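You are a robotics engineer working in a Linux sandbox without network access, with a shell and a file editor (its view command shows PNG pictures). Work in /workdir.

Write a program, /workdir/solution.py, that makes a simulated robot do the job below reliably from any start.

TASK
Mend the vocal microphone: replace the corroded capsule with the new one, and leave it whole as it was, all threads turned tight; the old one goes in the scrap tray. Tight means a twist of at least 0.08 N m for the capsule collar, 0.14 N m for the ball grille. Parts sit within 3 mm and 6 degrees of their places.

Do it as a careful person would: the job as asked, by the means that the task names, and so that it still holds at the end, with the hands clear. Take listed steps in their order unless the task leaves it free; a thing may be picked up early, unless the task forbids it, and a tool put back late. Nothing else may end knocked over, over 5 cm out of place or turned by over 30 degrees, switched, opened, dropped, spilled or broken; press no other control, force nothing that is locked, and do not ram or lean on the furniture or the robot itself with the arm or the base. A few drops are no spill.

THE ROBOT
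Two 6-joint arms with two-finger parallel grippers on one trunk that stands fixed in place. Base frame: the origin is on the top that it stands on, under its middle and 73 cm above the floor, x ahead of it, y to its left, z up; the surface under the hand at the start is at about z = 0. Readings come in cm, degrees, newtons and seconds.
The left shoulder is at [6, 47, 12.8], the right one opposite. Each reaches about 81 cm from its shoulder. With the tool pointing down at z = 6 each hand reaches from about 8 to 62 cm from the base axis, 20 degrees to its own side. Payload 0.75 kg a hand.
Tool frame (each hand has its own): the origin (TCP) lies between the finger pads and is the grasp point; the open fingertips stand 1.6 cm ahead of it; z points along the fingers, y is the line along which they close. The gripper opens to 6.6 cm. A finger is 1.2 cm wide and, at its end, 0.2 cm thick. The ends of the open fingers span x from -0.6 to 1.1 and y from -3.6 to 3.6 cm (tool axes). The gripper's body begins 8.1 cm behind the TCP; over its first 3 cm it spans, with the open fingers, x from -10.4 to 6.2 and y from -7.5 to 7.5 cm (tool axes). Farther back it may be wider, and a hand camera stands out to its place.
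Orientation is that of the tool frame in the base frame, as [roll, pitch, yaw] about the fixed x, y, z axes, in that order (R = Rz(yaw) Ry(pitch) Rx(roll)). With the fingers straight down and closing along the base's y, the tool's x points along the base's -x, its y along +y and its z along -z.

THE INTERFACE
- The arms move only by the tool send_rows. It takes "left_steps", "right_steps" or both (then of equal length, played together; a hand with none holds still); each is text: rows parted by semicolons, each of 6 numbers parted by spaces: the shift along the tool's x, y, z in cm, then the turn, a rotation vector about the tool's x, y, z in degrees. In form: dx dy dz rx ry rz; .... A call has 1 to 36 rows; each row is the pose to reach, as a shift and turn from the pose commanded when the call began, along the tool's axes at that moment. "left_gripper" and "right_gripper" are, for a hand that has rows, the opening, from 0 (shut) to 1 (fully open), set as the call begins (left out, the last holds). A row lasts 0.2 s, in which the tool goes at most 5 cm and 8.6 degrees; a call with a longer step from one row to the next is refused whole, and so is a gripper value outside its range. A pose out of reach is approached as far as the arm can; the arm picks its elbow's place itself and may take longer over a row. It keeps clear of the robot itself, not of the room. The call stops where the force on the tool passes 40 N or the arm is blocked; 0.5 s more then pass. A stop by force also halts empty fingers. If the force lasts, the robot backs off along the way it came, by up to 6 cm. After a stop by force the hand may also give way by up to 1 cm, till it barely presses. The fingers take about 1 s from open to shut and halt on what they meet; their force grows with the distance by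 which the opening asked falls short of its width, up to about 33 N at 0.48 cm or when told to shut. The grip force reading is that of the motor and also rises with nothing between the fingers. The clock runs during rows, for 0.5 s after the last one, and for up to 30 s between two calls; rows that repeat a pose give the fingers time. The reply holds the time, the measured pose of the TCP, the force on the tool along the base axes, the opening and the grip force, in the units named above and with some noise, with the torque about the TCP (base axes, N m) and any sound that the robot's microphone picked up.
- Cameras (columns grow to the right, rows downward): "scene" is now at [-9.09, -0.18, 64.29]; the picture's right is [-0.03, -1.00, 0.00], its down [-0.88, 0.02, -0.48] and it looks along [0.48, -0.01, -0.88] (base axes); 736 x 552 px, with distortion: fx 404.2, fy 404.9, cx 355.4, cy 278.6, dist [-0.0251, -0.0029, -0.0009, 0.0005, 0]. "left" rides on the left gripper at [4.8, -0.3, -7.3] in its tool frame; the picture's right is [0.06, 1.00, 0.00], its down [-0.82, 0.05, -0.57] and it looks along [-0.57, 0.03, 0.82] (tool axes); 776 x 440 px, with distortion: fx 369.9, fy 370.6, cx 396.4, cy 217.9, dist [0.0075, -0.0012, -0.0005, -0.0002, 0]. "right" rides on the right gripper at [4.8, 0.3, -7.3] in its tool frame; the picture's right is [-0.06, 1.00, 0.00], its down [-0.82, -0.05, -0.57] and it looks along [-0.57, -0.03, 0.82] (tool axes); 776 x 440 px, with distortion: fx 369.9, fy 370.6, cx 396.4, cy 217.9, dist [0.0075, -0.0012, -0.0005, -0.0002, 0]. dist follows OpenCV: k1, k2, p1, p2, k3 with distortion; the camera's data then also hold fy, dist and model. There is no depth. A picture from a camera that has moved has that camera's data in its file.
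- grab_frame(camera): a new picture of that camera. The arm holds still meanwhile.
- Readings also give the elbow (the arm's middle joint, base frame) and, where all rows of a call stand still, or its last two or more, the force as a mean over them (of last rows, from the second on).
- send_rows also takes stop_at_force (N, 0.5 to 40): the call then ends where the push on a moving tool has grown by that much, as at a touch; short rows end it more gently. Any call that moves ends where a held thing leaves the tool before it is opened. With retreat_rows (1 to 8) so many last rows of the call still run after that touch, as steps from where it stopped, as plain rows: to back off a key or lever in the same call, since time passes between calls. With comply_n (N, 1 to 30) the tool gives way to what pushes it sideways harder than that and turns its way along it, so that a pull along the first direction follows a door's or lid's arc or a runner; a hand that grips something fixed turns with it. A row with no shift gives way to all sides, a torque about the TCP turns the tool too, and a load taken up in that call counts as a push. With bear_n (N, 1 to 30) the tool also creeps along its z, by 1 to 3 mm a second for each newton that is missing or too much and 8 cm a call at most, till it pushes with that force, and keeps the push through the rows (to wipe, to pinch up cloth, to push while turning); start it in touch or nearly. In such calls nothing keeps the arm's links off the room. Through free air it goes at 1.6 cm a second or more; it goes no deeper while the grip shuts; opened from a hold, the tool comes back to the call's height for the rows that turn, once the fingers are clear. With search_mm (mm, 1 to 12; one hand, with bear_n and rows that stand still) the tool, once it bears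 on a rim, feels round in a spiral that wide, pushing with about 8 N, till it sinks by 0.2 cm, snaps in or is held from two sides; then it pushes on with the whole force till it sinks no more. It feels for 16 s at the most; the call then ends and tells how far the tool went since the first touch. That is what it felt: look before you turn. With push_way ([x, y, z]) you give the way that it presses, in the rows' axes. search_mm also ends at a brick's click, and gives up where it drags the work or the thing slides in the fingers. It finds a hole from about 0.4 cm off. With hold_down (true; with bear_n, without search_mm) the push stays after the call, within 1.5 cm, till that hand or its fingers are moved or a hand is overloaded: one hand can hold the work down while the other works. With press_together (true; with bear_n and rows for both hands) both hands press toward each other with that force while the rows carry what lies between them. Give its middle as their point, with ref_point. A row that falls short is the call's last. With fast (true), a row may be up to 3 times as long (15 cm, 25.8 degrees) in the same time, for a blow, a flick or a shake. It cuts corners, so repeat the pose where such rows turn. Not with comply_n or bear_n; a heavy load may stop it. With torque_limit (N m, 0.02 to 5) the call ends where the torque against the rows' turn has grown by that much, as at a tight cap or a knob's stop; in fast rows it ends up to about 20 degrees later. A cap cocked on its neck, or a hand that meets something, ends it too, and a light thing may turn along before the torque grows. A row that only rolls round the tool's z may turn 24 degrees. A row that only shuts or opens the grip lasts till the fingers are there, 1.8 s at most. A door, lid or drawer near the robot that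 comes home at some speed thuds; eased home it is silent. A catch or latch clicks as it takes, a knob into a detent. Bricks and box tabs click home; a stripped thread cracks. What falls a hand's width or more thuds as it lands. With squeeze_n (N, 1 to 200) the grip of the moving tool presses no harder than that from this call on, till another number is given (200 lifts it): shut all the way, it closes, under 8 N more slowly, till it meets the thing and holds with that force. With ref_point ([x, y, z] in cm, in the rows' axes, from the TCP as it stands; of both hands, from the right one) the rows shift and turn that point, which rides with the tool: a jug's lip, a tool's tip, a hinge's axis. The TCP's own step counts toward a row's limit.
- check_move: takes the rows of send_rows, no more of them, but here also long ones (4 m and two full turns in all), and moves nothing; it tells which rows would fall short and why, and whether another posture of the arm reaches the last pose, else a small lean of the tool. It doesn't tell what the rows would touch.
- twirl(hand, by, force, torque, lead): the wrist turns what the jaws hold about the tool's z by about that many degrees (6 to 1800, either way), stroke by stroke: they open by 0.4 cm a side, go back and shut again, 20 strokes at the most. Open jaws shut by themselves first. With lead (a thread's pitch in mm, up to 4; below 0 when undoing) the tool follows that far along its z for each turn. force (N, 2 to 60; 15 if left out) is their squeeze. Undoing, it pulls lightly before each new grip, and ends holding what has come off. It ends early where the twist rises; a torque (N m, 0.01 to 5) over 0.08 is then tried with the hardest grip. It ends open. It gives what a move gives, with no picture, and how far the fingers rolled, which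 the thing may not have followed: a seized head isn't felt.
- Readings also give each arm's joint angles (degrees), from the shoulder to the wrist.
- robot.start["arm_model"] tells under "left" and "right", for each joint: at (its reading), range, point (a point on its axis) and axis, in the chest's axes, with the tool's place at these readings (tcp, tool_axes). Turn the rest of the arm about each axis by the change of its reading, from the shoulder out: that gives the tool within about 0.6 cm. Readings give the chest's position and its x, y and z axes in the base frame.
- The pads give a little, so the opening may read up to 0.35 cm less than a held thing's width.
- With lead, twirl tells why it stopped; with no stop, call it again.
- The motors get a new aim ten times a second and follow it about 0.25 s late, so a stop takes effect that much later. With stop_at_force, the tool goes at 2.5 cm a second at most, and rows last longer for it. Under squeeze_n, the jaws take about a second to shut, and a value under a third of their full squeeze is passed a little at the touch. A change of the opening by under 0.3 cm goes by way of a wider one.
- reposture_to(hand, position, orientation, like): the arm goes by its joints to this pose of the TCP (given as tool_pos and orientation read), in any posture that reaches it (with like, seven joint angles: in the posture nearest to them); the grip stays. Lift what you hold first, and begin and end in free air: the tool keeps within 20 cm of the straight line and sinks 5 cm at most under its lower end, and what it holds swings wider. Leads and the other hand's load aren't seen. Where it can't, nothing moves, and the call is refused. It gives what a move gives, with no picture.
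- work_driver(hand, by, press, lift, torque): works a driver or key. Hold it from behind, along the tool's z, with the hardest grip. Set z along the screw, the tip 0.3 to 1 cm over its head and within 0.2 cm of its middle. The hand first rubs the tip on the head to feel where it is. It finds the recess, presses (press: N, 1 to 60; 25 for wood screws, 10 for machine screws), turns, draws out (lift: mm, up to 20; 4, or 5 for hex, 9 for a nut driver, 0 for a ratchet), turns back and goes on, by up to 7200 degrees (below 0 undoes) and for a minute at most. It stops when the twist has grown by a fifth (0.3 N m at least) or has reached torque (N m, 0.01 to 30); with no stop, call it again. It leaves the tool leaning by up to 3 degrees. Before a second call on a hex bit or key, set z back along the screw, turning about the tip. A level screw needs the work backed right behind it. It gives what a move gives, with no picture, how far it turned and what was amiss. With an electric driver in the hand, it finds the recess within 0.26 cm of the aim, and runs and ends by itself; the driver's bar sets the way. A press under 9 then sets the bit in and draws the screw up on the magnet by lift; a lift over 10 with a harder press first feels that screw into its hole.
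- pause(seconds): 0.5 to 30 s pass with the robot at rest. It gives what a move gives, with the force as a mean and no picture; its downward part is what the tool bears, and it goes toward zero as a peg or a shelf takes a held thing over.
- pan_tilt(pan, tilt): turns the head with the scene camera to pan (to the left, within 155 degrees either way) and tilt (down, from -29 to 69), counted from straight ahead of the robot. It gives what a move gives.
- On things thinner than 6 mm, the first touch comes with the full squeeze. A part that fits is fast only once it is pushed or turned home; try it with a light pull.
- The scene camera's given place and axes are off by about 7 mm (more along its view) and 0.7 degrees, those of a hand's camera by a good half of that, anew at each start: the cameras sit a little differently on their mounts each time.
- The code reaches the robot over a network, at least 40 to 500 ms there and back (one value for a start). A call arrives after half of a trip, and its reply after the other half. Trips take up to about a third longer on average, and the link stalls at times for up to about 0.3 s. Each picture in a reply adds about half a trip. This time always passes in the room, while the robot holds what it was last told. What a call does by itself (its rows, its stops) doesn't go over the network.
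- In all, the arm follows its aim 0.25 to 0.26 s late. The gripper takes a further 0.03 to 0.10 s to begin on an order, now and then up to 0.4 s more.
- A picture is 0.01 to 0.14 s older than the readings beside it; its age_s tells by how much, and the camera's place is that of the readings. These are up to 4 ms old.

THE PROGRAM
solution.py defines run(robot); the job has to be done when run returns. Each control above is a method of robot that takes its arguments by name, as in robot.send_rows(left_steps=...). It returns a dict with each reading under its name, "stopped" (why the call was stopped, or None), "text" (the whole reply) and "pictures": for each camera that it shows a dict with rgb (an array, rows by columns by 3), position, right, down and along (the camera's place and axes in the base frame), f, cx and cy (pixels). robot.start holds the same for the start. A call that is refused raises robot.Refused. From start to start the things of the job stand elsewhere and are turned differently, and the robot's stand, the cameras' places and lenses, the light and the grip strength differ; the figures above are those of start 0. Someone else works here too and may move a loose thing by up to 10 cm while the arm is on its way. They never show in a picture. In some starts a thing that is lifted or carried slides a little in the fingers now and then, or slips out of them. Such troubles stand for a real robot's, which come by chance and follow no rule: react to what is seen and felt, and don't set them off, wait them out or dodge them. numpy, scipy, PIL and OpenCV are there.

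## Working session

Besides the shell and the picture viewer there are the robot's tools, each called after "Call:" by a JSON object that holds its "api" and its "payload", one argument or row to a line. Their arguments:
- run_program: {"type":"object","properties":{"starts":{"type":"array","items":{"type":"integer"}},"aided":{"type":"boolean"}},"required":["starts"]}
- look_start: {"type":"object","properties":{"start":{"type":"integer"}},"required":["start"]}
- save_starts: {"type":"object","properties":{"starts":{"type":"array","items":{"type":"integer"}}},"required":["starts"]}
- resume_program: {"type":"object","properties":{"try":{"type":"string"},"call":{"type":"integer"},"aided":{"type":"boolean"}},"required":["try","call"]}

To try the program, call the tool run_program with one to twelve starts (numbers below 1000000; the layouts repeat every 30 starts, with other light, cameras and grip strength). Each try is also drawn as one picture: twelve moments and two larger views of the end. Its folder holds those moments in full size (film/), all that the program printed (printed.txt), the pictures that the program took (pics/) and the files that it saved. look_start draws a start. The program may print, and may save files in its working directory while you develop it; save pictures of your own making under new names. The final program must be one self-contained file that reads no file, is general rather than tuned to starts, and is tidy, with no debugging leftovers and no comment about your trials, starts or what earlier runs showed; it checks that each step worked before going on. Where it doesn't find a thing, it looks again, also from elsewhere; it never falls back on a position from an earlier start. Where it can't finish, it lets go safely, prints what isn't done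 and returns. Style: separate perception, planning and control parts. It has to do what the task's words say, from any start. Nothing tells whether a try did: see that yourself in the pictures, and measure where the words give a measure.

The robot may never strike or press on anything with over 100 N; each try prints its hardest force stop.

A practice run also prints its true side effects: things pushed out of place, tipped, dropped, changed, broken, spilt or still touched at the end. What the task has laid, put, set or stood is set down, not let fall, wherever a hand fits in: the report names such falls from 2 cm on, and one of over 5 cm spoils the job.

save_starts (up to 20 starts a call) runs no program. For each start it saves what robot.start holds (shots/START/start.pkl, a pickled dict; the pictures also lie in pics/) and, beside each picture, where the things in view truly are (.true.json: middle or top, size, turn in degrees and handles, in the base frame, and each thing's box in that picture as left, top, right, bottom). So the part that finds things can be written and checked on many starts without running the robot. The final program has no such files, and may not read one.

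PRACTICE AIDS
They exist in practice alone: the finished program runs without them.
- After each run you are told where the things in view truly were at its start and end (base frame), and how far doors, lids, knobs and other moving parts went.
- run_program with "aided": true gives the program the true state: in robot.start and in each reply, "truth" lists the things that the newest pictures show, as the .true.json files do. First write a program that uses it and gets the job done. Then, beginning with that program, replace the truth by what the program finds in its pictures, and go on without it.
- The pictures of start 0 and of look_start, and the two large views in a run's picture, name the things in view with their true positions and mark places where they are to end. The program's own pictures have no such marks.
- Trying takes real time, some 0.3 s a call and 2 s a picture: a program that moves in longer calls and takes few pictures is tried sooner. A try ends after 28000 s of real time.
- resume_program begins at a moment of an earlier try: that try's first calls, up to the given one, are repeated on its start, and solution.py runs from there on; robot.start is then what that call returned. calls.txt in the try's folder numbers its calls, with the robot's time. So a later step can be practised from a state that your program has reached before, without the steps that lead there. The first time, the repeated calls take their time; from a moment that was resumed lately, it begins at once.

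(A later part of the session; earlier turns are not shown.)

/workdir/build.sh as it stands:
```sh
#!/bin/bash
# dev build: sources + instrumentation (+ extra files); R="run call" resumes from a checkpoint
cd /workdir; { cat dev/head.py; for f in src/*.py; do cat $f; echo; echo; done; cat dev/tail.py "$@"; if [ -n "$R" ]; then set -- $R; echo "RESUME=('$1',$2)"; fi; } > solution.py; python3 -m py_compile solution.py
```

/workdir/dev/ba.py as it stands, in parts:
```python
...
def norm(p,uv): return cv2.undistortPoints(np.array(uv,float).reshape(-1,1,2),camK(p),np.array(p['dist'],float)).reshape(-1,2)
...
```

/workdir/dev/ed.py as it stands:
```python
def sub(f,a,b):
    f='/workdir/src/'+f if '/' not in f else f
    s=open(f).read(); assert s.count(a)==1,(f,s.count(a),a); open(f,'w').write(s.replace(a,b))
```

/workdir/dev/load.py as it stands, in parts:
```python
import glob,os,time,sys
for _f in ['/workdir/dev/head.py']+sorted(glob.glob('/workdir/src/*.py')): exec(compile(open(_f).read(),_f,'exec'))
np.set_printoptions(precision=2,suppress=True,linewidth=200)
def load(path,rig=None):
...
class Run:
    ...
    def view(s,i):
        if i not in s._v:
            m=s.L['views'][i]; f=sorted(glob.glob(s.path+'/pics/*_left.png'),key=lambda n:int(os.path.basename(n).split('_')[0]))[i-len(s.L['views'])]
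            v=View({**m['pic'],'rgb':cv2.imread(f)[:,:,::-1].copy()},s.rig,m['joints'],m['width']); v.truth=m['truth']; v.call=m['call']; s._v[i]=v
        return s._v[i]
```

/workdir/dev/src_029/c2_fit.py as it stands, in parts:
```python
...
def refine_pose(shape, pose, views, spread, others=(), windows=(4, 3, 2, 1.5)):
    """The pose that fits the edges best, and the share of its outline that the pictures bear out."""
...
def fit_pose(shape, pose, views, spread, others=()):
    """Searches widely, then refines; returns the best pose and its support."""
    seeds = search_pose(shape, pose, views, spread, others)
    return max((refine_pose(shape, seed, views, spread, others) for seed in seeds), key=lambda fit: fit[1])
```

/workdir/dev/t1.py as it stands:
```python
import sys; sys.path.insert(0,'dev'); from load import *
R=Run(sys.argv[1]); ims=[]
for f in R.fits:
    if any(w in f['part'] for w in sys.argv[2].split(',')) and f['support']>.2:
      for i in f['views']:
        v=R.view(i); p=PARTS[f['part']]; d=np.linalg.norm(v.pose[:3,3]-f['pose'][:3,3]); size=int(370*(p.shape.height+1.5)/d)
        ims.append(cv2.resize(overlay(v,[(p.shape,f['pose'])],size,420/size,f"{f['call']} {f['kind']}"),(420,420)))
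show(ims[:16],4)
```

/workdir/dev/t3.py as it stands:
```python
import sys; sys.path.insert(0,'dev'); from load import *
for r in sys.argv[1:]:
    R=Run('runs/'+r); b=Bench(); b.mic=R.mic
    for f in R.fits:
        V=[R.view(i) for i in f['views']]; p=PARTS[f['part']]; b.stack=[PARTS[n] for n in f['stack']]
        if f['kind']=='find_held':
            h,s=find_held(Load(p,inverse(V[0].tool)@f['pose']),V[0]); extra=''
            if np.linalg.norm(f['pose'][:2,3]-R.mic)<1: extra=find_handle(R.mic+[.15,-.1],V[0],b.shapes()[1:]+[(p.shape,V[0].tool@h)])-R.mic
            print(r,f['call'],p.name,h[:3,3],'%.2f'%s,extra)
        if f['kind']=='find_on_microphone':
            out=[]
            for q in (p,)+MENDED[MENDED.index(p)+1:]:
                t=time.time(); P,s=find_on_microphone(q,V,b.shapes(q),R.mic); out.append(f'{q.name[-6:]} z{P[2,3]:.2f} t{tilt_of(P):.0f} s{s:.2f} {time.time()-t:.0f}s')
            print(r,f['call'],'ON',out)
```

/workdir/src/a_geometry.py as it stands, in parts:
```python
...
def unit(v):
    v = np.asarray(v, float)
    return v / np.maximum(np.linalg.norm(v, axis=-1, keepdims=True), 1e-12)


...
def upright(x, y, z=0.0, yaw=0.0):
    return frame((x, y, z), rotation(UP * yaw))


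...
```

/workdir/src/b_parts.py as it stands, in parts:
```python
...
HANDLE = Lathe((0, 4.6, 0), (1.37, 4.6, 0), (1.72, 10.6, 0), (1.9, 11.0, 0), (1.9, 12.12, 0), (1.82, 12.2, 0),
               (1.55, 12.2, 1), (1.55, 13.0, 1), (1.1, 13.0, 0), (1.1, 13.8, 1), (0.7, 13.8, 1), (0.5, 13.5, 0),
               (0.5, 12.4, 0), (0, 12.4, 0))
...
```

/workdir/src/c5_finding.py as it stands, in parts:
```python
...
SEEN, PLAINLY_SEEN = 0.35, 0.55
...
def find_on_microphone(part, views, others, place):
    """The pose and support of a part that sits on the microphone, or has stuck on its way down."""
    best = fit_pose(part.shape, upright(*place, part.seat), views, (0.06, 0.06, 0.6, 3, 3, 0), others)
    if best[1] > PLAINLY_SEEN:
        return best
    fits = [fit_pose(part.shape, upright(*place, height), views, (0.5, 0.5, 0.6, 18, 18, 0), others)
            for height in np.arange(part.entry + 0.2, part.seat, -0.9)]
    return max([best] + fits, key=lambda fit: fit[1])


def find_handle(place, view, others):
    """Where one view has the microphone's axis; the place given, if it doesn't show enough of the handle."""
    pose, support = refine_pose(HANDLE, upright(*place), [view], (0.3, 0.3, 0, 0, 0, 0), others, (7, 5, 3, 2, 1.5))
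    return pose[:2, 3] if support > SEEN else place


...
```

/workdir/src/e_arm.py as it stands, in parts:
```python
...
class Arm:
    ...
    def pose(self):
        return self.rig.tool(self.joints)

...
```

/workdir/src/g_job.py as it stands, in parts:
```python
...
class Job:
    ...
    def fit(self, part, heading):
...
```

```bash
cd /workdir; python3 - <<'E'
import sys,re; sys.path.insert(0,'/workdir/dev')
from ed import sub
sub('c5_finding.py',"refine_pose(HANDLE, upright(*place), [view], (0.3, 0.3, 0, 0, 0, 0), others, (7, 5, 3, 2, 1.5))","fit_pose(HANDLE, upright(*place), [view], (0.4, 0.4, 0, 0, 0, 0), others)")
sub('c5_finding.py','''    best = fit_pose(part.shape, upright(*place, part.seat), views, (0.06, 0.06, 0.6, 3, 3, 0), others)
    if best[1] > PLAINLY_SEEN:
        return best
    fits = [fit_pose(part.shape, upright(*place, height), views, (0.5, 0.5, 0.6, 18, 18, 0), others)
            for height in np.arange(part.entry + 0.2, part.seat, -0.9)]
    return max([best] + fits, key=lambda fit: fit[1])
''','''    fits = [fit_pose(part.shape, upright(*place, part.seat), views, (0.06, 0.06, 0.4, 3, 3, 0), others)]
    if fits[0][1] < PLAINLY_SEEN:
        fits += [fit_pose(part.shape, upright(*place, height), views, (0.5, 0.5, 0.6, 18, 18, 0), others)
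                 for height in np.arange(part.entry + 0.2, part.seat, -0.9)]
    return max(((pose, support * (pose[2, 3] > part.home - 0.22)) for pose, support in fits), key=lambda fit: fit[1])
''')
E
python3 dev/t3.py 029_start8 029_start3 | grep -E "ON|\] *$" | cut -c1-150
```

```text
029_start8 101 ball grille [0.37 0.03 3.44] 0.68 [-0.06 -0.  ]
029_start8 144 pop filter [0.45 0.03 1.78] 0.78 [ 0.05 -0.06]
029_start8 239 capsule collar [0.38 0.04 1.95] 0.74 [-0.03  0.01]
029_start8 287 corroded capsule [0.46 0.05 3.42] 0.70 [ 0.08 -0.06]
029_start8 343 new capsule [0.6  0.04 3.24] 0.74 [ 0.05 -0.06]
029_start8 367 ON ['apsule z12.44 t0 s0.75 0s', 'collar z13.09 t4 s0.37 1s', 'filter z15.43 t3 s0.21 1s', 'grille z13.41 t5 s0.15 5s']
029_start8 392 capsule collar [0.51 0.03 1.87] 0.70 [ 0.06 -0.06]
029_start8 416 capsule collar [0.51 0.05 1.86] 0.70 [-0.02  0.01]
029_start8 447 ON ['collar z13.43 t0 s0.70 0s', 'filter z17.28 t15 s0.25 1s', 'grille z12.25 t5 s0.18 5s']
029_start8 513 ON ['collar z13.11 t1 s0.66 0s', 'filter z15.19 t2 s0.23 1s', 'grille z18.08 t18 s0.16 6s']
029_start8 537 pop filter [0.35 0.04 2.09] 0.75 [-0.04  0.01]
029_start8 564 ON ['filter z14.38 t1 s0.80 0s', 'grille z13.58 t11 s0.15 5s']
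029_start8 587 ball grille [ 0.42 -0.03  3.17] 0.66 [-0.07  0.01]
029_start8 631 ON ['grille z12.47 t1 s0.66 1s']
029_start8 703 ON ['grille z12.17 t0 s0.64 1s']
029_start3 110 ball grille [0.43 0.07 3.32] 0.67 [-0.05  0.01]
029_start3 153 pop filter [0.33 0.13 1.84] 0.69 [ 0.04 -0.07]
029_start3 245 capsule collar [0.5  0.13 1.87] 0.70 [-0.05 -0.01]
029_start3 292 corroded capsule [0.3  0.16 3.33] 0.62 [-0.04  0.01]
029_start3 357 new capsule [1.22 0.14 2.9 ] 0.71 [-0.01 -0.06]
029_start3 394 ON ['apsule z12.39 t0 s0.71 0s', 'collar z12.96 t13 s0.38 1s', 'filter z17.44 t14 s0.23 1s', 'grille z13.73 t5 s0.16 5s']
029_start3 417 capsule collar [0.29 0.12 1.75] 0.71 [0.   0.01]
029_start3 458 ON ['collar z13.43 t1 s0.68 0s', 'filter z14.27 t8 s0.21 1s', 'grille z12.20 t6 s0.15 7s']
029_start3 541 ON ['collar z13.11 t0 s0.69 0s', 'filter z15.09 t5 s0.24 1s', 'grille z15.82 t11 s0.14 7s']
029_start3 577 pop filter [0.39 0.12 2.03] 0.73 [ 0.04 -0.09]
029_start3 613 ON ['filter z14.43 t0 s0.78 0s', 'grille z13.04 t7 s0.16 6s']
029_start3 636 ball grille [0.27 0.09 3.32] 0.70 [-0.    0.01]
029_start3 681 ON ['grille z12.49 t0 s0.63 1s']
029_start3 766 ON ['grille z12.20 t0 s0.64 1s']
```

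```bash
cd /workdir; python3 - <<'E'
import sys,re; sys.path.insert(0,'/workdir/dev')
from ed import sub
sub('c5_finding.py','''    """Where one view has the microphone's axis; the place given, if it doesn't show enough of the handle."""
''','''    """The place of the microphone's axis, corrected by as much as one view shows beyond doubt."""
''')
sub('c5_finding.py','''    return pose[:2, 3] if support > SEEN else place
''','''    gap = pose[:2, 3] - place
    return place + unit(gap) * max(np.linalg.norm(gap) - 0.05, 0) * (support > SEEN)
''')
E
./build.sh
```

```text
(no output)
```

Call:
{"api": "run_program", "payload": {
  "starts": [17,22,21,16,1,27,5,15,20,25],
  "aided": true
}}

```text
start 17: the program ran to its end; ended at 2588 s after 2609 calls; force stops 0; side effects: none; picture: runs/030_start17/film.png
truly, at the start (base frame, cm): new capsule middle [9.1, 12.7, 1.0], turned 172.0 degrees; ball grille middle [19.8, 10.0, 15.1], turned -90.0 degrees; scrap tray top [18.2, -5.3, 0.4], turned -91.0 degrees; diffuser leaflet middle [56.7, -42.0, 13.3], turned -90.0 degrees; diffuser frame middle [27.3, -42.0, 1.6], turned -90.0 degrees; extra long block middle [40.8, -25.5, 5.3], turned -91.0 degrees; medium block middle [24.8, -58.5, 2.8], turned -99.0 degrees; microphone leaflet middle [49.5, 13.0, 13.3], turned -80.0 degrees; short block middle [32.8, -25.5, 1.5], turned -91.0 degrees; long block middle [24.8, -25.5, 4.0], turned -83.0 degrees; extra long block middle [32.8, -17.5, 5.3], turned -85.0 degrees; short block middle [40.8, -17.5, 1.5], turned -94.0 degrees; long block middle [24.8, -17.5, 4.0], turned -94.0 degrees; short block middle [16.8, -25.5, 1.5], turned -83.0 degrees; capsule stand middle [9.8, 20.1, 1.3], turned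 -93.0 degrees
truly, at the end (base frame, cm): pop filter middle [32.6, 11.1, 1.5], turned -136.0 degrees; new capsule middle [25.7, 28.7, 1.0], turned 36.0 degrees; capsule collar middle [18.8, 23.5, 0.7], turned 29.0 degrees; ball grille middle [28.0, 20.2, 2.9], turned 33.0 degrees; corroded capsule middle [18.3, -5.4, 2.4], turned -90.0 degrees; scrap tray top [18.2, -5.4, 0.4], turned -91.0 degrees; capsule stand middle [9.8, 20.1, 1.3], turned -93.0 degrees; diffuser leaflet middle [56.7, -42.0, 13.3], turned -90.0 degrees; diffuser frame middle [27.3, -42.0, 1.6], turned -90.0 degrees; extra long block middle [40.8, -25.5, 5.3], turned -91.0 degrees; medium block middle [24.8, -58.5, 2.8], turned -99.0 degrees; microphone leaflet middle [49.5, 13.0, 13.3], turned -80.0 degrees; short block middle [32.8, -25.5, 1.5], turned -91.0 degrees; long block middle [24.8, -25.5, 4.0], turned -83.0 degrees; scrap tray middle [18.2, -5.4, 1.4], turned -91.0 degrees; extra long block middle [32.8, -17.5, 5.3], turned -85.0 degrees
1942 Setback: stopped in row 1 (left hand): the held thing left the tool; the commanded pose is now the measured one
2269 Setback: stopped in row 10 (left hand): the held thing left the tool; the commanded pose is now the measured one
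2469 Setback: stopped in row 1 (left hand): the held thing left the tool; the commanded pose is now the measured one
2609 Not done: the new capsule isn't fitted; the capsule collar isn't fitted; the pop filter isn't fitted; the ball grille isn't fitted
2609 END real 2399s cpu 144s [] True

start 22: the program ran to its end; ended at 973 s after 794 calls; force stops 0; side effects: none; picture: runs/030_start22/film.png
truly, at the start (base frame, cm): new capsule middle [24.3, 7.5, 1.0], turned 17.0 degrees; ball grille middle [19.8, 0.0, 15.1], turned -90.0 degrees; scrap tray top [23.6, -17.1, 0.4], turned -69.0 degrees; extra long block middle [40.8, -35.5, 5.3], turned -91.0 degrees; diffuser leaflet middle [56.7, -52.0, 13.3], turned -90.0 degrees; microphone leaflet middle [50.6, 9.2, 13.3], turned -75.0 degrees; short block middle [32.8, -35.5, 1.5], turned -91.0 degrees; diffuser frame middle [27.3, -52.0, 1.6], turned -90.0 degrees; capsule stand middle [16.8, 13.0, 1.3], turned -90.0 degrees; long block middle [24.8, -35.5, 4.0], turned -83.0 degrees; extra long block middle [32.8, -27.5, 5.3], turned -85.0 degrees; short block middle [40.8, -27.5, 1.5], turned -94.0 degrees; long block middle [24.8, -27.5, 4.0], turned -94.0 degrees; medium block middle [24.8, -68.5, 2.8], turned -99.0 degrees; scrap tray middle [23.6, -17.1, 1.4], turned -69.0 degrees; short block middle [16.8, -35.5, 1.5], turned -83.0 degrees
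truly, at the end (base frame, cm): ball grille middle [19.8, 0.0, 15.1], turned 4.0 degrees; corroded capsule middle [23.0, -14.8, 1.4], turned 156.0 degrees; scrap tray top [23.6, -17.1, 0.4], turned -69.0 degrees; capsule stand middle [16.8, 13.0, 1.3], turned -90.0 degrees; extra long block middle [40.8, -35.5, 5.3], turned -91.0 degrees; diffuser leaflet middle [56.7, -52.0, 13.3], turned -90.0 degrees; short block middle [32.8, -35.5, 1.5], turned -91.0 degrees; diffuser frame middle [27.3, -52.0, 1.6], turned -90.0 degrees; long block middle [24.8, -35.5, 4.0], turned -83.0 degrees; extra long block middle [32.8, -27.5, 5.3], turned -85.0 degrees; short block middle [40.8, -27.5, 1.5], turned -94.0 degrees; long block middle [24.8, -27.5, 4.0], turned -94.0 degrees; medium block middle [24.8, -68.5, 2.8], turned -99.0 degrees; microphone leaflet middle [50.6, 9.2, 13.3], turned -75.0 degrees; short block middle [16.8, -35.5, 1.5], turned -83.0 degrees; medium block middle [16.8, -27.5, 2.8], turned -88.0 degrees
433 Setback: a pose is out of reach
794 The microphone is mended and the corroded capsule is in the scrap tray.
794 END real 1072s cpu 47s ['new', 'collar', 'filter', 'grille'] True

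start 21: the program ran to its end; ended at 962 s after 671 calls; force stops 0; side effects: none; picture: runs/030_start21/film.png
truly, at the start (base frame, cm): new capsule middle [19.8, 5.5, 2.9], turned -63.0 degrees; ball grille middle [19.8, 10.0, 15.1], turned -90.0 degrees; scrap tray top [13.3, -3.4, 0.4], turned -86.0 degrees; diffuser frame middle [27.3, -42.0, 1.6], turned -90.0 degrees; microphone leaflet middle [45.2, 13.5, 13.3], turned -74.0 degrees; capsule stand middle [16.8, 23.0, 1.3], turned -90.0 degrees; diffuser leaflet middle [56.7, -42.0, 13.3], turned -90.0 degrees; long block middle [24.8, -25.5, 4.0], turned -83.0 degrees; extra long block middle [40.8, -25.5, 5.3], turned -91.0 degrees; short block middle [32.8, -25.5, 1.5], turned -91.0 degrees; short block middle [16.8, -25.5, 1.5], turned -83.0 degrees; extra long block middle [32.8, -17.5, 5.3], turned -85.0 degrees; long block middle [24.8, -17.5, 4.0], turned -94.0 degrees; medium block middle [16.8, -17.5, 2.8], turned -88.0 degrees; short block middle [40.8, -17.5, 1.5], turned -94.0 degrees
truly, at the end (base frame, cm): ball grille middle [19.8, 10.0, 15.1], turned -18.0 degrees; corroded capsule middle [13.3, -3.3, 2.4], turned -90.0 degrees; scrap tray top [13.3, -3.4, 0.4], turned -86.0 degrees; capsule stand middle [16.8, 23.0, 1.3], turned -90.0 degrees; diffuser frame middle [27.3, -42.0, 1.6], turned -90.0 degrees; microphone leaflet middle [45.2, 13.5, 13.3], turned -74.0 degrees; scrap tray middle [13.3, -3.4, 1.4], turned -86.0 degrees; diffuser leaflet middle [56.7, -42.0, 13.3], turned -90.0 degrees; long block middle [24.8, -25.5, 4.0], turned -83.0 degrees; extra long block middle [40.8, -25.5, 5.3], turned -91.0 degrees; short block middle [32.8,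 -25.5, 1.5], turned -91.0 degrees; short block middle [16.8, -25.5, 1.5], turned -83.0 degrees; extra long block middle [32.8, -17.5, 5.3], turned -85.0 degrees; long block middle [24.8, -17.5, 4.0], turned -94.0 degrees; medium block middle [16.8, -17.5, 2.8], turned -88.0 degrees; short block middle [40.8, -17.5, 1.5], turned -94.0 degrees
671 The microphone is mended and the corroded capsule is in the scrap tray.
671 END real 1056s cpu 43s ['new', 'collar', 'filter', 'grille'] True

start 16: the program ran to its end; ended at 952 s after 714 calls; force stops 0; side effects: none; picture: runs/030_start16/film.png
truly, at the start (base frame, cm): new capsule middle [23.8, -1.2, 2.0], turned -126.0 degrees; ball grille middle [19.8, 0.0, 15.1], turned -90.0 degrees; scrap tray top [12.3, -12.2, 0.4], turned -55.0 degrees; microphone leaflet middle [41.9, 11.9, 13.3], turned -86.0 degrees; extra long block middle [40.8, -35.5, 5.3], turned -91.0 degrees; diffuser leaflet middle [56.7, -52.0, 13.3], turned -90.0 degrees; capsule stand middle [16.8, 13.0, 1.3], turned -90.0 degrees; short block middle [32.8, -35.5, 1.5], turned -91.0 degrees; diffuser frame middle [27.3, -52.0, 1.6], turned -90.0 degrees; long block middle [24.8, -35.5, 4.0], turned -83.0 degrees; extra long block middle [32.8, -27.5, 5.3], turned -85.0 degrees; short block middle [40.8, -27.5, 1.5], turned -94.0 degrees; long block middle [24.8, -27.5, 4.0], turned -94.0 degrees; medium block middle [24.8, -68.5, 2.8], turned -99.0 degrees; short block middle [16.8, -35.5, 1.5], turned -83.0 degrees; scrap tray middle [12.3, -12.2, 1.4], turned -55.0 degrees
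truly, at the end (base frame, cm): ball grille middle [19.8, 0.0, 15.1], turned -43.0 degrees; corroded capsule middle [12.4, -8.8, 1.4], turned 158.0 degrees; scrap tray top [12.3, -12.1, 0.4], turned -55.0 degrees; capsule stand middle [16.8, 13.0, 1.3], turned -90.0 degrees; extra long block middle [40.8, -35.5, 5.3], turned -91.0 degrees; diffuser leaflet middle [56.7, -52.0, 13.3], turned -90.0 degrees; microphone leaflet middle [41.9, 11.9, 13.3], turned -86.0 degrees; short block middle [32.8, -35.5, 1.5], turned -91.0 degrees; diffuser frame middle [27.3, -52.0, 1.6], turned -90.0 degrees; long block middle [24.8, -35.5, 4.0], turned -83.0 degrees; extra long block middle [32.8, -27.5, 5.3], turned -85.0 degrees; short block middle [40.8, -27.5, 1.5], turned -94.0 degrees; long block middle [24.8, -27.5, 4.0], turned -94.0 degrees; medium block middle [24.8, -68.5, 2.8], turned -99.0 degrees; short block middle [16.8, -35.5, 1.5], turned -83.0 degrees; medium block middle [16.8, -27.5, 2.8], turned -88.0 degrees
408 Setback: the capsule collar didn't slide on
714 The microphone is mended and the corroded capsule is in the scrap tray.
714 END real 1043s cpu 50s ['new', 'collar', 'filter', 'grille'] True

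start 1: the program ran to its end; ended at 1083 s after 821 calls; force stops 0; side effects: none; picture: runs/030_start1/film.png
truly, at the start (base frame, cm): new capsule middle [14.5, 26.0, 2.0], turned 81.0 degrees; ball grille middle [14.8, 5.0, 15.1], turned -90.0 degrees; scrap tray top [16.8, -10.4, 0.4], turned -73.0 degrees; microphone leaflet middle [40.5, 13.5, 13.3], turned -81.0 degrees; diffuser leaflet middle [51.7, -47.0, 13.3], turned -90.0 degrees; diffuser frame middle [22.3, -47.0, 1.6], turned -90.0 degrees; extra long block middle [35.8, -30.5, 5.3], turned -91.0 degrees; long block middle [19.8, -30.5, 4.0], turned -83.0 degrees; short block middle [27.8, -30.5, 1.5], turned -91.0 degrees; medium block middle [19.8, -63.5, 2.8], turned -99.0 degrees; capsule stand middle [11.8, 18.0, 1.3], turned -90.0 degrees; extra long block middle [27.8, -22.5, 5.3], turned -85.0 degrees; long block middle [19.8, -22.5, 4.0], turned -94.0 degrees; short block middle [11.8, -30.5, 1.5], turned -83.0 degrees; short block middle [35.8, -22.5, 1.5], turned -94.0 degrees; medium block middle [11.8, -22.5, 2.8], turned -88.0 degrees
truly, at the end (base frame, cm): ball grille middle [14.8, 5.0, 15.1], turned 8.0 degrees; corroded capsule middle [16.8, -10.4, 2.4], turned 8.0 degrees; scrap tray top [16.8, -10.6, 0.4], turned -73.0 degrees; capsule stand middle [11.8, 18.0, 1.3], turned -90.0 degrees; microphone leaflet middle [40.5, 13.5, 13.3], turned -81.0 degrees; diffuser leaflet middle [51.7, -47.0, 13.3], turned -90.0 degrees; extra long block middle [35.8, -30.5, 5.3], turned -91.0 degrees; diffuser frame middle [22.3, -47.0, 1.6], turned -90.0 degrees; long block middle [19.8, -30.5, 4.0], turned -83.0 degrees; short block middle [27.8, -30.5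, 1.5], turned -91.0 degrees; medium block middle [19.8, -63.5, 2.8], turned -99.0 degrees; extra long block middle [27.8, -22.5, 5.3], turned -85.0 degrees; long block middle [19.8, -22.5, 4.0], turned -94.0 degrees; short block middle [11.8, -30.5, 1.5], turned -83.0 degrees; scrap tray middle [16.8, -10.6, 1.4], turned -73.0 degrees; short block middle [35.8, -22.5, 1.5], turned -94.0 degrees
308 Setback: a pose is out of reach
412 Setback: the new capsule didn't slide on
428 Setback: the new capsule didn't slide on
821 The microphone is mended and the corroded capsule is in the scrap tray.
821 END real 1213s cpu 46s ['new', 'collar', 'filter', 'grille'] True

start 27: the program ran to its end; ended at 1085 s after 818 calls; force stops 0; side effects: none; picture: runs/030_start27/film.png
truly, at the start (base frame, cm): new capsule middle [18.7, 18.6, 2.0], turned 150.0 degrees; ball grille middle [19.8, 10.0, 15.1], turned -90.0 degrees; scrap tray top [12.7, -2.4, 0.4], turned -86.0 degrees; diffuser frame middle [27.3, -42.0, 1.6], turned -90.0 degrees; medium block middle [24.8, -58.5, 2.8], turned -99.0 degrees; diffuser leaflet middle [56.7, -42.0, 13.3], turned -90.0 degrees; long block middle [24.8, -25.5, 4.0], turned -83.0 degrees; extra long block middle [40.8, -25.5, 5.3], turned -91.0 degrees; short block middle [32.8, -25.5, 1.5], turned -91.0 degrees; short block middle [16.8, -25.5, 1.5], turned -83.0 degrees; extra long block middle [32.8, -17.5, 5.3], turned -85.0 degrees; capsule stand middle [22.3, 21.4, 1.3], turned -78.0 degrees; long block middle [24.8, -17.5, 4.0], turned -94.0 degrees; microphone leaflet middle [46.3, 12.5, 13.3], turned -102.0 degrees; medium block middle [16.8, -17.5, 2.8], turned -88.0 degrees; short block middle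 [40.8, -17.5, 1.5], turned -94.0 degrees
truly, at the end (base frame, cm): ball grille middle [19.8, 10.0, 15.1], turned 64.0 degrees; corroded capsule middle [12.5, -2.6, 2.4], turned -90.0 degrees; scrap tray top [12.7, -2.4, 0.4], turned -86.0 degrees; capsule stand middle [22.2, 21.7, 1.3], turned -81.0 degrees; diffuser frame middle [27.3, -42.0, 1.6], turned -90.0 degrees; medium block middle [24.8, -58.5, 2.8], turned -99.0 degrees; microphone leaflet middle [46.3, 12.5, 13.3], turned -102.0 degrees; scrap tray middle [12.7, -2.4, 1.4], turned -86.0 degrees; diffuser leaflet middle [56.7, -42.0, 13.3], turned -90.0 degrees; long block middle [24.8, -25.5, 4.0], turned -83.0 degrees; extra long block middle [40.8, -25.5, 5.3], turned -91.0 degrees; short block middle [32.8, -25.5, 1.5], turned -91.0 degrees; short block middle [16.8, -25.5, 1.5], turned -83.0 degrees; extra long block middle [32.8, -17.5, 5.3], turned -85.0 degrees; long block middle [24.8, -17.5, 4.0], turned -94.0 degrees; medium block middle [16.8, -17.5, 2.8], turned -88.0 degrees
368 Setback: the new capsule didn't slide on
386 Setback: the new capsule didn't slide on
404 Setback: the new capsule didn't slide on
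818 The microphone is mended and the corroded capsule is in the scrap tray.
818 END real 1176s cpu 46s ['new', 'collar', 'filter', 'grille'] True

start 5: the program ran to its end; ended at 1076 s after 785 calls; force stops 0; side effects: none; picture: runs/030_start5/film.png
truly, at the start (base frame, cm): new capsule middle [20.0, 7.8, 2.0], turned 36.0 degrees; ball grille middle [19.8, 0.0, 15.1], turned -90.0 degrees; scrap tray top [24.0, -10.5, 0.4], turned -77.0 degrees; extra long block middle [40.8, -35.5, 5.3], turned -91.0 degrees; diffuser leaflet middle [56.7, -52.0, 13.3], turned -90.0 degrees; microphone leaflet middle [48.1, 10.2, 13.3], turned -70.0 degrees; capsule stand middle [16.8, 13.0, 1.3], turned -90.0 degrees; short block middle [32.8, -35.5, 1.5], turned -91.0 degrees; diffuser frame middle [27.3, -52.0, 1.6], turned -90.0 degrees; long block middle [24.8, -35.5, 4.0], turned -83.0 degrees; extra long block middle [32.8, -27.5, 5.3], turned -85.0 degrees; short block middle [40.8, -27.5, 1.5], turned -94.0 degrees; long block middle [24.8, -27.5, 4.0], turned -94.0 degrees; scrap tray middle [24.0, -10.5, 1.4], turned -77.0 degrees; medium block middle [24.8, -68.5, 2.8], turned -99.0 degrees; short block middle [16.8, -35.5, 1.5], turned -83.0 degrees
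truly, at the end (base frame, cm): ball grille middle [19.8, 0.0, 15.1], turned -11.0 degrees; corroded capsule middle [26.0, -7.4, 1.4], turned 15.0 degrees; scrap tray top [24.0, -10.4, 0.4], turned -77.0 degrees; capsule stand middle [16.8, 13.0, 1.3], turned -90.0 degrees; extra long block middle [40.8, -35.5, 5.3], turned -91.0 degrees; diffuser leaflet middle [56.7, -52.0, 13.3], turned -90.0 degrees; short block middle [32.8, -35.5, 1.5], turned -91.0 degrees; diffuser frame middle [27.3, -52.0, 1.6], turned -90.0 degrees; long block middle [24.8, -35.5, 4.0], turned -83.0 degrees; extra long block middle [32.8, -27.5, 5.3], turned -85.0 degrees; short block middle [40.8, -27.5, 1.5], turned -94.0 degrees; long block middle [24.8, -27.5, 4.0], turned -94.0 degrees; microphone leaflet middle [48.1, 10.2, 13.3], turned -70.0 degrees; medium block middle [24.8, -68.5, 2.8], turned -99.0 degrees; short block middle [16.8, -35.5, 1.5], turned -83.0 degrees; medium block middle [16.8, -27.5, 2.8], turned -88.0 degrees
785 The microphone is mended and the corroded capsule is in the scrap tray.
785 END real 1180s cpu 43s ['new', 'collar', 'filter', 'grille'] True

start 15: the program ran to its end; ended at 1115 s after 748 calls; force stops 0; side effects: none; picture: runs/030_start15/film.png
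truly, at the start (base frame, cm): new capsule middle [12.7, 12.6, 2.0], turned -15.0 degrees; ball grille middle [14.8, 5.0, 15.1], turned -90.0 degrees; scrap tray top [17.4, -11.9, 0.4], turned -58.0 degrees; diffuser leaflet middle [51.7, -47.0, 13.3], turned -90.0 degrees; microphone leaflet middle [39.9, 15.5, 13.3], turned -95.0 degrees; extra long block middle [35.8, -30.5, 5.3], turned -91.0 degrees; capsule stand middle [11.8, 18.0, 1.3], turned -90.0 degrees; diffuser frame middle [22.3, -47.0, 1.6], turned -90.0 degrees; short block middle [27.8, -30.5, 1.5], turned -91.0 degrees; long block middle [19.8, -30.5, 4.0], turned -83.0 degrees; extra long block middle [27.8, -22.5, 5.3], turned -85.0 degrees; medium block middle [19.8, -63.5, 2.8], turned -99.0 degrees; short block middle [35.8, -22.5, 1.5], turned -94.0 degrees; long block middle [19.8, -22.5, 4.0], turned -94.0 degrees; short block middle [11.8, -30.5, 1.5], turned -83.0 degrees
truly, at the end (base frame, cm): ball grille middle [14.8, 5.0, 15.1], turned -41.0 degrees; corroded capsule middle [18.2, -9.1, 1.4], turned 150.0 degrees; scrap tray top [17.4, -11.9, 0.4], turned -58.0 degrees; diffuser leaflet middle [51.7, -47.0, 13.3], turned -90.0 degrees; capsule stand middle [11.8, 18.0, 1.3], turned -90.0 degrees; microphone leaflet middle [39.9, 15.5, 13.3], turned -95.0 degrees; extra long block middle [35.8, -30.5, 5.3], turned -91.0 degrees; diffuser frame middle [22.3, -47.0, 1.6], turned -90.0 degrees; short block middle [27.8, -30.5, 1.5], turned -91.0 degrees; long block middle [19.8, -30.5, 4.0], turned -83.0 degrees; extra long block middle [27.8, -22.5, 5.3], turned -85.0 degrees; medium block middle [19.8, -63.5, 2.8], turned -99.0 degrees; short block middle [35.8, -22.5, 1.5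], turned -94.0 degrees; long block middle [19.8, -22.5, 4.0], turned -94.0 degrees; scrap tray middle [17.4, -11.9, 1.4], turned -58.0 degrees; short block middle [11.8, -30.5, 1.5], turned -83.0 degrees
326 Setback: the corroded capsule can't be laid in the tray
748 The microphone is mended and the corroded capsule is in the scrap tray.
748 END real 1187s cpu 51s ['new', 'collar', 'filter', 'grille'] True

start 20: the program ran to its end; ended at 991 s after 740 calls; force stops 0; side effects: none; picture: runs/030_start20/film.png
truly, at the start (base frame, cm): new capsule middle [20.0, 7.1, 2.0], turned 12.0 degrees; ball grille middle [19.8, 0.0, 15.1], turned -90.0 degrees; scrap tray top [18.1, -12.4, 0.4], turned -107.0 degrees; extra long block middle [40.8, -35.5, 5.3], turned -91.0 degrees; diffuser leaflet middle [56.7, -52.0, 13.3], turned -90.0 degrees; microphone leaflet middle [47.1, 9.6, 13.3], turned -94.0 degrees; capsule stand middle [16.8, 13.0, 1.3], turned -90.0 degrees; short block middle [32.8, -35.5, 1.5], turned -91.0 degrees; diffuser frame middle [27.3, -52.0, 1.6], turned -90.0 degrees; long block middle [24.8, -35.5, 4.0], turned -83.0 degrees; extra long block middle [32.8, -27.5, 5.3], turned -85.0 degrees; short block middle [40.8, -27.5, 1.5], turned -94.0 degrees; long block middle [24.8, -27.5, 4.0], turned -94.0 degrees; short block middle [16.8, -35.5, 1.5], turned -83.0 degrees; scrap tray middle [18.1, -12.4, 1.4], turned -107.0 degrees; medium block middle [16.8, -27.5, 2.8], turned -88.0 degrees
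truly, at the end (base frame, cm): ball grille middle [19.8, 0.0, 15.1], turned -11.0 degrees; corroded capsule middle [16.9, -9.5, 1.4], turned -173.0 degrees; scrap tray top [18.1, -12.4, 0.4], turned -107.0 degrees; capsule stand middle [16.8, 13.0, 1.3], turned -90.0 degrees; extra long block middle [40.8, -35.5, 5.3], turned -91.0 degrees; diffuser leaflet middle [56.7, -52.0, 13.3], turned -90.0 degrees; short block middle [32.8, -35.5, 1.5], turned -91.0 degrees; diffuser frame middle [27.3, -52.0, 1.6], turned -90.0 degrees; long block middle [24.8, -35.5, 4.0], turned -83.0 degrees; extra long block middle [32.8, -27.5, 5.3], turned -85.0 degrees; short block middle [40.8, -27.5, 1.5], turned -94.0 degrees; long block middle [24.8, -27.5, 4.0], turned -94.0 degrees; microphone leaflet middle [47.1, 9.6, 13.3], turned -94.0 degrees; short block middle [16.8, -35.5, 1.5], turned -83.0 degrees; medium block middle [16.8, -27.5, 2.8], turned -88.0 degrees; scrap tray middle [18.1, -12.4, 1.4], turned -107.0 degrees
740 The microphone is mended and the corroded capsule is in the scrap tray.
740 END real 1058s cpu 44s ['new', 'collar', 'filter', 'grille'] True

start 25: the program ran to its end; ended at 1294 s after 802 calls; force stops 0; side effects: none; picture: runs/030_start25/film.png
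truly, at the start (base frame, cm): new capsule middle [12.5, 0.0, 2.0], turned -77.0 degrees; ball grille middle [14.8, 5.0, 15.1], turned -90.0 degrees; scrap tray top [15.7, -12.2, 0.4], turned -98.0 degrees; diffuser leaflet middle [51.7, -47.0, 13.3], turned -90.0 degrees; microphone leaflet middle [40.5, 13.9, 13.3], turned -86.0 degrees; extra long block middle [35.8, -30.5, 5.3], turned -91.0 degrees; capsule stand middle [11.8, 18.0, 1.3], turned -90.0 degrees; diffuser frame middle [22.3, -47.0, 1.6], turned -90.0 degrees; short block middle [27.8, -30.5, 1.5], turned -91.0 degrees; long block middle [19.8, -30.5, 4.0], turned -83.0 degrees; extra long block middle [27.8, -22.5, 5.3], turned -85.0 degrees; short block middle [35.8, -22.5, 1.5], turned -94.0 degrees; medium block middle [19.8, -63.5, 2.8], turned -99.0 degrees; scrap tray middle [15.7, -12.2, 1.4], turned -98.0 degrees; long block middle [19.8, -22.5, 4.0], turned -94.0 degrees; short block middle [11.8, -30.5, 1.5], turned -83.0 degrees
truly, at the end (base frame, cm): ball grille middle [14.8, 5.0, 15.1], turned -43.0 degrees; corroded capsule middle [15.7, -12.7, 2.4], turned -90.0 degrees; scrap tray top [15.7, -12.4, 0.4], turned -98.0 degrees; diffuser leaflet middle [51.7, -47.0, 13.3], turned -90.0 degrees; capsule stand middle [11.8, 18.0, 1.3], turned -90.0 degrees; microphone leaflet middle [40.5, 13.9, 13.3], turned -86.0 degrees; extra long block middle [35.8, -30.5, 5.3], turned -91.0 degrees; diffuser frame middle [22.3, -47.0, 1.6], turned -90.0 degrees; short block middle [27.8, -30.5, 1.5], turned -91.0 degrees; long block middle [19.8, -30.5, 4.0], turned -83.0 degrees; extra long block middle [27.8, -22.5, 5.3], turned -85.0 degrees; short block middle [35.8, -22.5, 1.5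], turned -94.0 degrees; medium block middle [19.8, -63.5, 2.8], turned -99.0 degrees; long block middle [19.8, -22.5, 4.0], turned -94.0 degrees; scrap tray middle [15.7, -12.4, 1.4], turned -98.0 degrees; short block middle [11.8, -30.5, 1.5], turned -83.0 degrees
32 Setback: there is no clear way
37 Setback: there is no clear way
42 Setback: there is no clear way
47 Setback: there is no clear way
103 Setback: the new capsule wasn't found
802 The microphone is mended and the corroded capsule is in the scrap tray.
802 END real 1341s cpu 78s ['new', 'collar', 'filter', 'grille'] True
```

```bash
cd /workdir
cat > dev/tr.sh <<'E'
#!/bin/bash
# tr.sh run from to : trace lines between two calls
awk -v a=$2 -v b=$3 '$1>=a && $1<=b' /workdir/runs/$1/trace.txt | cut -c1-${4:-170}
E
chmod +x dev/tr.sh; dev/tr.sh 030_start17 30 36; dev/tr.sh 030_start17 320 470 | grep -v "creep.*True"; echo ...; dev/tr.sh 030_start17 1925 1990 | grep -v "creep.*True"
```

```text
  30 mic [19.34 10.5 ] errors [ 0.14  0.73 -3.55  2.65  0.94  0.19 -0.15 -0.96 -0.01  0.06 -0.01] tray [18.25 -5.  ] stand [array([ 9. , 20.5])] new [ 8.5 12. ]
  30 find new
  30  _inspect new [ 8.5 12. ]
  34   find_resting new [ 8.74 14.95  1.27]z[-0.1  -0.99 -0.11] sup 0.54 err[-0.33  0.32  0.05] tilt 96/94 3.0s
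  34 take grille
  34  unscrew grille 12.20
 321   find_again new [ 8.73 14.91  1.12]z[-0.1  -0.99 -0.1 ] sup 0.60 err[-0.34  0.27 -0.07] tilt 96/94 0.2s
 339   find_held new [ 3.02 -0.07  0.95]z[-1.   -0.   -0.01] sup 0.50 err[-0.31  0.24 -0.05] tilt 95/94 0.4s
 339 park new@[ 3.02 -0.07  0.95]z[-1.   -0.   -0.01]
 339  parking -> [26.33 28.65  1.15]z[-0.86  0.5  -0.07] 0.1s
 339  set_down [26.33 28.65  1.15]z[-0.86  0.5  -0.07]
 341   find_held new [ 3.1  -0.05  0.44]z[-0.99 -0.    0.12] sup 0.49 err[-0.84  0.73  0.07] tilt 102/94 0.5s
 350    creep 2.36->1.24 False err [ 0.03 -0.13  0.55] F [-1.7  0.9 10.1] n 3
 359 take new
 359  pick new [26.33 28.65  1.15]z[-0.86  0.5  -0.07]
 361   find_again new [26.24 28.56  1.11]z[-0.87  0.5  -0.07] sup 0.68 err[-0.84  0.76 -0.03] tilt 94/94 0.2s
 379   find_held new [-1.83 -0.04  2.6 ]z[ 0.88 -0.   -0.47] sup 0.58 err[-0.67  0.75 -0.22] tilt 93/95 0.2s
 379 park new@[-1.83 -0.04  2.6 ]z[ 0.88 -0.   -0.47]
 379  parking -> [25.35 27.67  1.15]z[-0.5   0.86 -0.07] 0.1s
 379  set_down [25.35 27.67  1.15]z[-0.5   0.86 -0.07]
 381   find_held new [-1.97 -0.08  2.43]z[ 0.91  0.01 -0.42] sup 0.55 err[-0.76  0.71 -0.18] tilt 98/97 0.4s
 391    creep 2.94->1.84 False err [ 0.13 -0.1   0.31] F [-1.4  3.6  9. ] n 4
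 400 take new
 400  pick new [25.35 27.67  1.15]z[-0.5   0.86 -0.07]
 402   find_again new [25.49 27.69  1.11]z[-0.5   0.86 -0.06] sup 0.65 err[-0.88  0.92 -0.02] tilt 94/94 0.2s
 420   find_held new [-1.93 -0.06  2.28]z[ 0.9   0.   -0.43] sup 0.62 err[-0.79  0.87 -0.07] tilt 94/94 0.2s
 420 park new@[-1.93 -0.06  2.28]z[ 0.9   0.   -0.43]
 420  parking -> [26.33 28.65  1.15]z[-0.86  0.5  -0.07] 0.1s
 420  set_down [26.33 28.65  1.15]z[-0.86  0.5  -0.07]
 422   find_held new [-1.95 -0.05  2.34]z[ 0.9  -0.   -0.43] sup 0.56 err[-0.75  0.83 -0.08] tilt 94/94 0.2s
 432    creep 2.85->1.73 False err [ 0.03 -0.1   0.4 ] F [-9.   2.5 13.9] n 4
 441 take new
 441  pick new [26.33 28.65  1.15]z[-0.86  0.5  -0.07]
 443   find_again new [26.46 28.48  1.11]z[-0.86  0.51 -0.06] sup 0.64 err[-0.82  0.81 -0.02] tilt 94/94 0.2s
 463   find_held new [-1.97 -0.01  2.63]z[ 0.88 -0.01 -0.47] sup 0.57 err[-0.65  0.75 -0.17] tilt 92/95 0.5s
 463 park new@[-1.97 -0.01  2.63]z[ 0.88 -0.01 -0.47]
 463  parking -> [25.35 27.67  1.15]z[-0.5   0.86 -0.07] 0.1s
 463  set_down [25.35 27.67  1.15]z[-0.5   0.86 -0.07]
 465   find_held new [-2.04 -0.1   2.58]z[ 0.89  0.01 -0.45] sup 0.57 err[-0.78  0.74 -0.13] tilt 96/95 0.5s
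...
1926   find_again new [26.76 29.14  1.14]z[-0.96  0.26 -0.07] sup 0.70 err[-0.72  0.69  0.  ] tilt 94/94 0.3s
1942   STOP stopped in row 1 (left hand): the held thing left the tool; the commanded pose is now the measured one
1942 !! Setback: stopped in row 1 (left hand): the held thing left the tool; the commanded pose is now the measured one
1942 recover
1952 find new
1952  _inspect new [23.92 30.03]
1956   find_resting new [26.35 31.38  1.03]z[-0.97  0.23 -0.06] sup 0.57 err[-0.87  0.76 -0.08] tilt 93/95 3.4s
1956 take new
1956  pick new [26.35 31.38  1.03]z[-0.97  0.23 -0.06]
1958   find_again new [26.47 31.33  1.05]z[-0.97  0.22 -0.07] sup 0.69 err[-0.74  0.7  -0.09] tilt 94/95 0.2s
1976   find_held new [-2.   -0.08  2.27]z[ 0.91  0.01 -0.42] sup 0.63 err[-0.78  0.75 -0.05] tilt 95/95 0.2s
1976 park new@[-2.   -0.08  2.27]z[ 0.91  0.01 -0.42]
1976  parking -> [26.33 28.65  1.15]z[-0.86  0.5  -0.07] 0.1s
1976  set_down [26.33 28.65  1.15]z[-0.86  0.5  -0.07]
1978   find_held new [-1.87 -0.05  2.15]z[ 0.9  -0.   -0.44] sup 0.55 err[-0.82  0.88  0.01] tilt 93/93 0.4s
1988    creep 2.70->1.59 False err [ 0.15 -0.12  0.45] F [-7.2  3.1 13.7] n 4
```

```bash
cd /workdir; dev/tr.sh 030_start25 30 112; echo; dev/tr.sh 030_start1 300 312; dev/tr.sh 030_start1 365 460; echo; dev/tr.sh 030_start27 325 430
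```

```text
  30 mic [14.68  5.12] errors [ 0.27 -0.61 -0.65  1.4   2.34  0.16 -0.09 -0.58 -0.16 -0.01 -0.1 ] tray [ 15.67 -12.02] stand [array([11.5, 18. ])] new [12.5  0. ]
  30 find new
  30  _inspect new [12.5  0. ]
  32 !! Setback: there is no clear way
  32 recover
  35 find new
  35  _inspect new [12.5  0. ]
  37 !! Setback: there is no clear way
  37 recover
  40 find new
  40  _inspect new [12.5  0. ]
  42 !! Setback: there is no clear way
  42 recover
  45 find new
  45  _inspect new [12.5  0. ]
  47 !! Setback: there is no clear way
  47 recover
  50 find new
  50  _inspect new [12.5  0. ]
  59  _inspect new [12.5  0. ]
  59  sweep 0
  81  _inspect new [12.5  0. ]
  81  sweep 15
 103  _inspect new [12.5  0.5]
 103 !! Setback: the new capsule wasn't found
 103 recover
 106 find new
 106  sweep 0

 301    creep 7.54->4.40 False err [-0.03 -0.27  0.66] F [-1.8  5.8  0.3] n 6
 308 !! Setback: a pose is out of reach
 308 recover
 311 take corroded
 311  find_tray
 366    creep 3.85->9.82 True err [0.03 0.04 0.08] F [-1.   1.8 -1.9] n 7
 367  check_scrap
 367   find_tray
 371   holds -> True 0.0s
 371 take new
 371  pick new [15.15 26.41  0.  ]z[0. 0. 1.]
 373   find_again new [15.14 26.45  0.01]z[0. 0. 1.] sup 0.82 err[ 0.08  0.21 -0.01] tilt 0/0 0.2s
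 382    creep 8.33->3.31 True err [-0.07  0.03  0.06] F [ 0.7 -0.7  2.8] n 7
 386    creep 3.31->4.51 True err [-0.02  0.01  0.  ] F [ 0.4 -0.1 -4.1] n 3
 391    creep 4.51->7.30 True err [ 0.03 -0.03 -0.01] F [ 0.8  0.  -4.8] n 5
 392   find_held new [ 0.32 -0.04  3.34]z[-0.01 -0.01 -1.  ] sup 0.70 err[0.07 0.16 0.01] tilt 1/0 0.2s
 392 fitting -> -75 0.0s
 392 fit new -75
 392  slide_on -75 [0. 0.]
 394   find_held new [ 0.33 -0.04  3.33]z[-0.01 -0.01 -1.  ] sup 0.76 err[-0.04  0.17 -0.02] tilt 0/0 0.2s
 394   find_handle [ 0.02 -0.03]
 398    creep 18.18->17.43 True err [-0.03 -0.07 -0.15] F [ 1.  -3.3  2.2] n 2
 408    settle [ 0.04  0.03 -0.06  0.21 -0.16 -0.04] n 10
 411    creep 17.37->14.93 False err [-0.08  0.01  1.94] F [ 0.5 -1.6 13.9] n 3
 412 !! Setback: the new capsule didn't slide on
 412 recover
 418   creep 16.89->19.13 True err [-0.09 -0.12  0.03] F [ 0.  -0.5 -5. ] n 5
 418 fitting -> -105 0.0s
 418 fit new -105
 418  slide_on -105 [-0.  0.]
 420   find_held new [ 0.34 -0.05  3.33]z[-0.02 -0.01 -1.  ] sup 0.77 err[ 0.01  0.19 -0.06] tilt 0/1 0.2s
 420   find_handle [-0.   -0.04]
 424    creep 18.26->17.44 True err [ 0.03  0.01 -0.01] F [ 1.6 -6.   1.3] n 3
 427    creep 17.43->14.94 False err [-0.1   0.01  1.93] F [-0.5 -2.8 11.1] n 3
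 428 !! Setback: the new capsule didn't slide on
 428 recover
 433   creep 16.91->19.14 True err [ 0.    0.05 -0.11] F [ 0.1 -0.9 -4.5] n 4
 433 fitting -> -45 0.0s
 433 fit new -45
 433  slide_on -45 [ 0.01 -0.08]
 435   find_held new [ 0.34 -0.04  3.34]z[-0.02 -0.01 -1.  ] sup 0.76 err[-0.03  0.15 -0.09] tilt 0/1 0.2s
 435   find_handle [0. 0.]
 439    creep 18.50->17.44 True err [ 0.03 -0.04 -0.04] F [ 0.3 -0.8  2.8] n 3
 445   SOUND ['heard: snap']
 445    creep 17.41->14.94 False err [-0.07  0.04  0.83] F [-0.9  0.3 12.5] n 6
 454    creep 15.77->21.77 True err [0.   0.05 0.19] F [-1.   4.3 -4.7] n 7
 455 secure new
 459  find_on_microphone new [15.86  5.39 12.49]z[0. 0. 1.] sup 0.78 err[-0.05  0.14 -0.04] tilt 0/0 0.3s
 459 take collar
 459  pick collar [27. -1.  0.]z[0. 0. 1.]

 327    creep 3.62->9.62 True err [-0.05 -0.01  0.02] F [-0.9 -0.3 -3.9] n 7
 328  check_scrap
 328   find_tray
 332   holds -> True 0.0s
 332 take new
 332  pick new [19.21 18.6  -0.04]z[0. 0. 1.]
 335   find_again new [19.22 18.61 -0.06]z[0. 0. 1.] sup 0.80 err[ 0.2  -0.14 -0.08] tilt 0/0 0.2s
 344    creep 8.13->3.24 True err [-0.02 -0.04  0.09] F [ 1.  -1.1  2. ] n 7
 349    creep 3.16->4.36 True err [ 0.02 -0.02  0.15] F [ 0.3 -1.3 -4. ] n 4
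 354    creep 4.51->7.30 True err [ 0.05 -0.07  0.  ] F [-0.1 -0.1 -4.4] n 5
 355   find_held new [0.44 0.06 3.24]z[ 0.   -0.01 -1.  ] sup 0.76 err[ 0.17 -0.19 -0.02] tilt 1/1 0.3s
 355 fitting -> -75 0.0s
 355 fit new -75
 355  slide_on -75 [0. 0.]
 357   find_held new [0.51 0.07 3.23]z[-0.01 -0.01 -1.  ] sup 0.74 err[ 0.09 -0.19 -0.03] tilt 1/0 0.2s
 357   find_handle [0. 0.]
 361    creep 18.11->17.33 True err [-0.02 -0.03  0.14] F [-0.1 -0.3  1.7] n 3
 367    creep 17.42->14.83 False err [0.14 0.08 1.92] F [-0.6  5.9 11.6] n 4
 368 !! Setback: the new capsule didn't slide on
 368 recover
 374   creep 16.66->19.03 True err [0.03 0.02 0.06] F [-0.4 -0.5 -3.5] n 5
 374 fitting -> -45 0.0s
 374 fit new -45
 374  slide_on -45 [-0.  0.]
 376   find_held new [0.55 0.04 3.22]z[-0.02 -0.   -1.  ] sup 0.77 err[ 0.13 -0.24 -0.06] tilt 1/1 0.3s
 376   find_handle [0. 0.]
 380    creep 18.23->17.33 True err [0.   0.07 0.02] F [ 0.7 -1.   1.9] n 3
 385    creep 17.31->14.83 False err [0.03 0.02 1.99] F [ 0.   0.4 12. ] n 3
 386 !! Setback: the new capsule didn't slide on
 386 recover
 391   creep 16.82->19.03 True err [-0.02  0.02 -0.02] F [-0.1 -0.4 -2. ] n 4
 391 fitting -> -105 0.0s
 391 fit new -105
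 391  slide_on -105 [ 0.01 -0.08]
 393   find_held new [0.54 0.05 3.21]z[-0.02 -0.01 -1.  ] sup 0.73 err[ 0.17 -0.22 -0.02] tilt 1/1 0.3s
 393   find_handle [0. 0.]
 397    creep 18.28->17.33 True err [ 0.01 -0.   -0.18] F [ 1.1 -6.1  1.6] n 3
 403    creep 17.31->14.83 False err [ 0.02 -0.04  2.09] F [ 0.3 -0.6 13. ] n 3
 404 !! Setback: the new capsule didn't slide on
 404 recover
 409   creep 16.95->19.03 True err [-0.   -0.01  0.09] F [-0.6 -0.4 -3.5] n 4
 409 park new@[0.54 0.05 3.21]z[-0.02 -0.01 -1.  ]
 409  parking -> [ 1. 19.  0.]z[0. 0. 1.] 0.1s
 409  set_down [ 1. 19.  0.]z[0. 0. 1.]
 411   find_held new [0.56 0.03 3.19]z[-0.02  0.   -1.  ] sup 0.76 err[0.26 0.14 0.07] tilt 0/1 0.2s
 417    creep 7.33->3.90 True err [0.   0.05 0.05] F [ 0.6 -0.7  2.5] n 5
 421    creep 3.95->2.70 False err [-0.12 -0.07  0.49] F [-1.6  2.4 14.1] n 4
 429    creep 3.20->9.20 True err [-0.04  0.01  0.02] F [-1.2  0.2 -4.1] n 6
 430 take new
 430  pick new [ 1. 19.  0.]z[0. 0. 1.]
```

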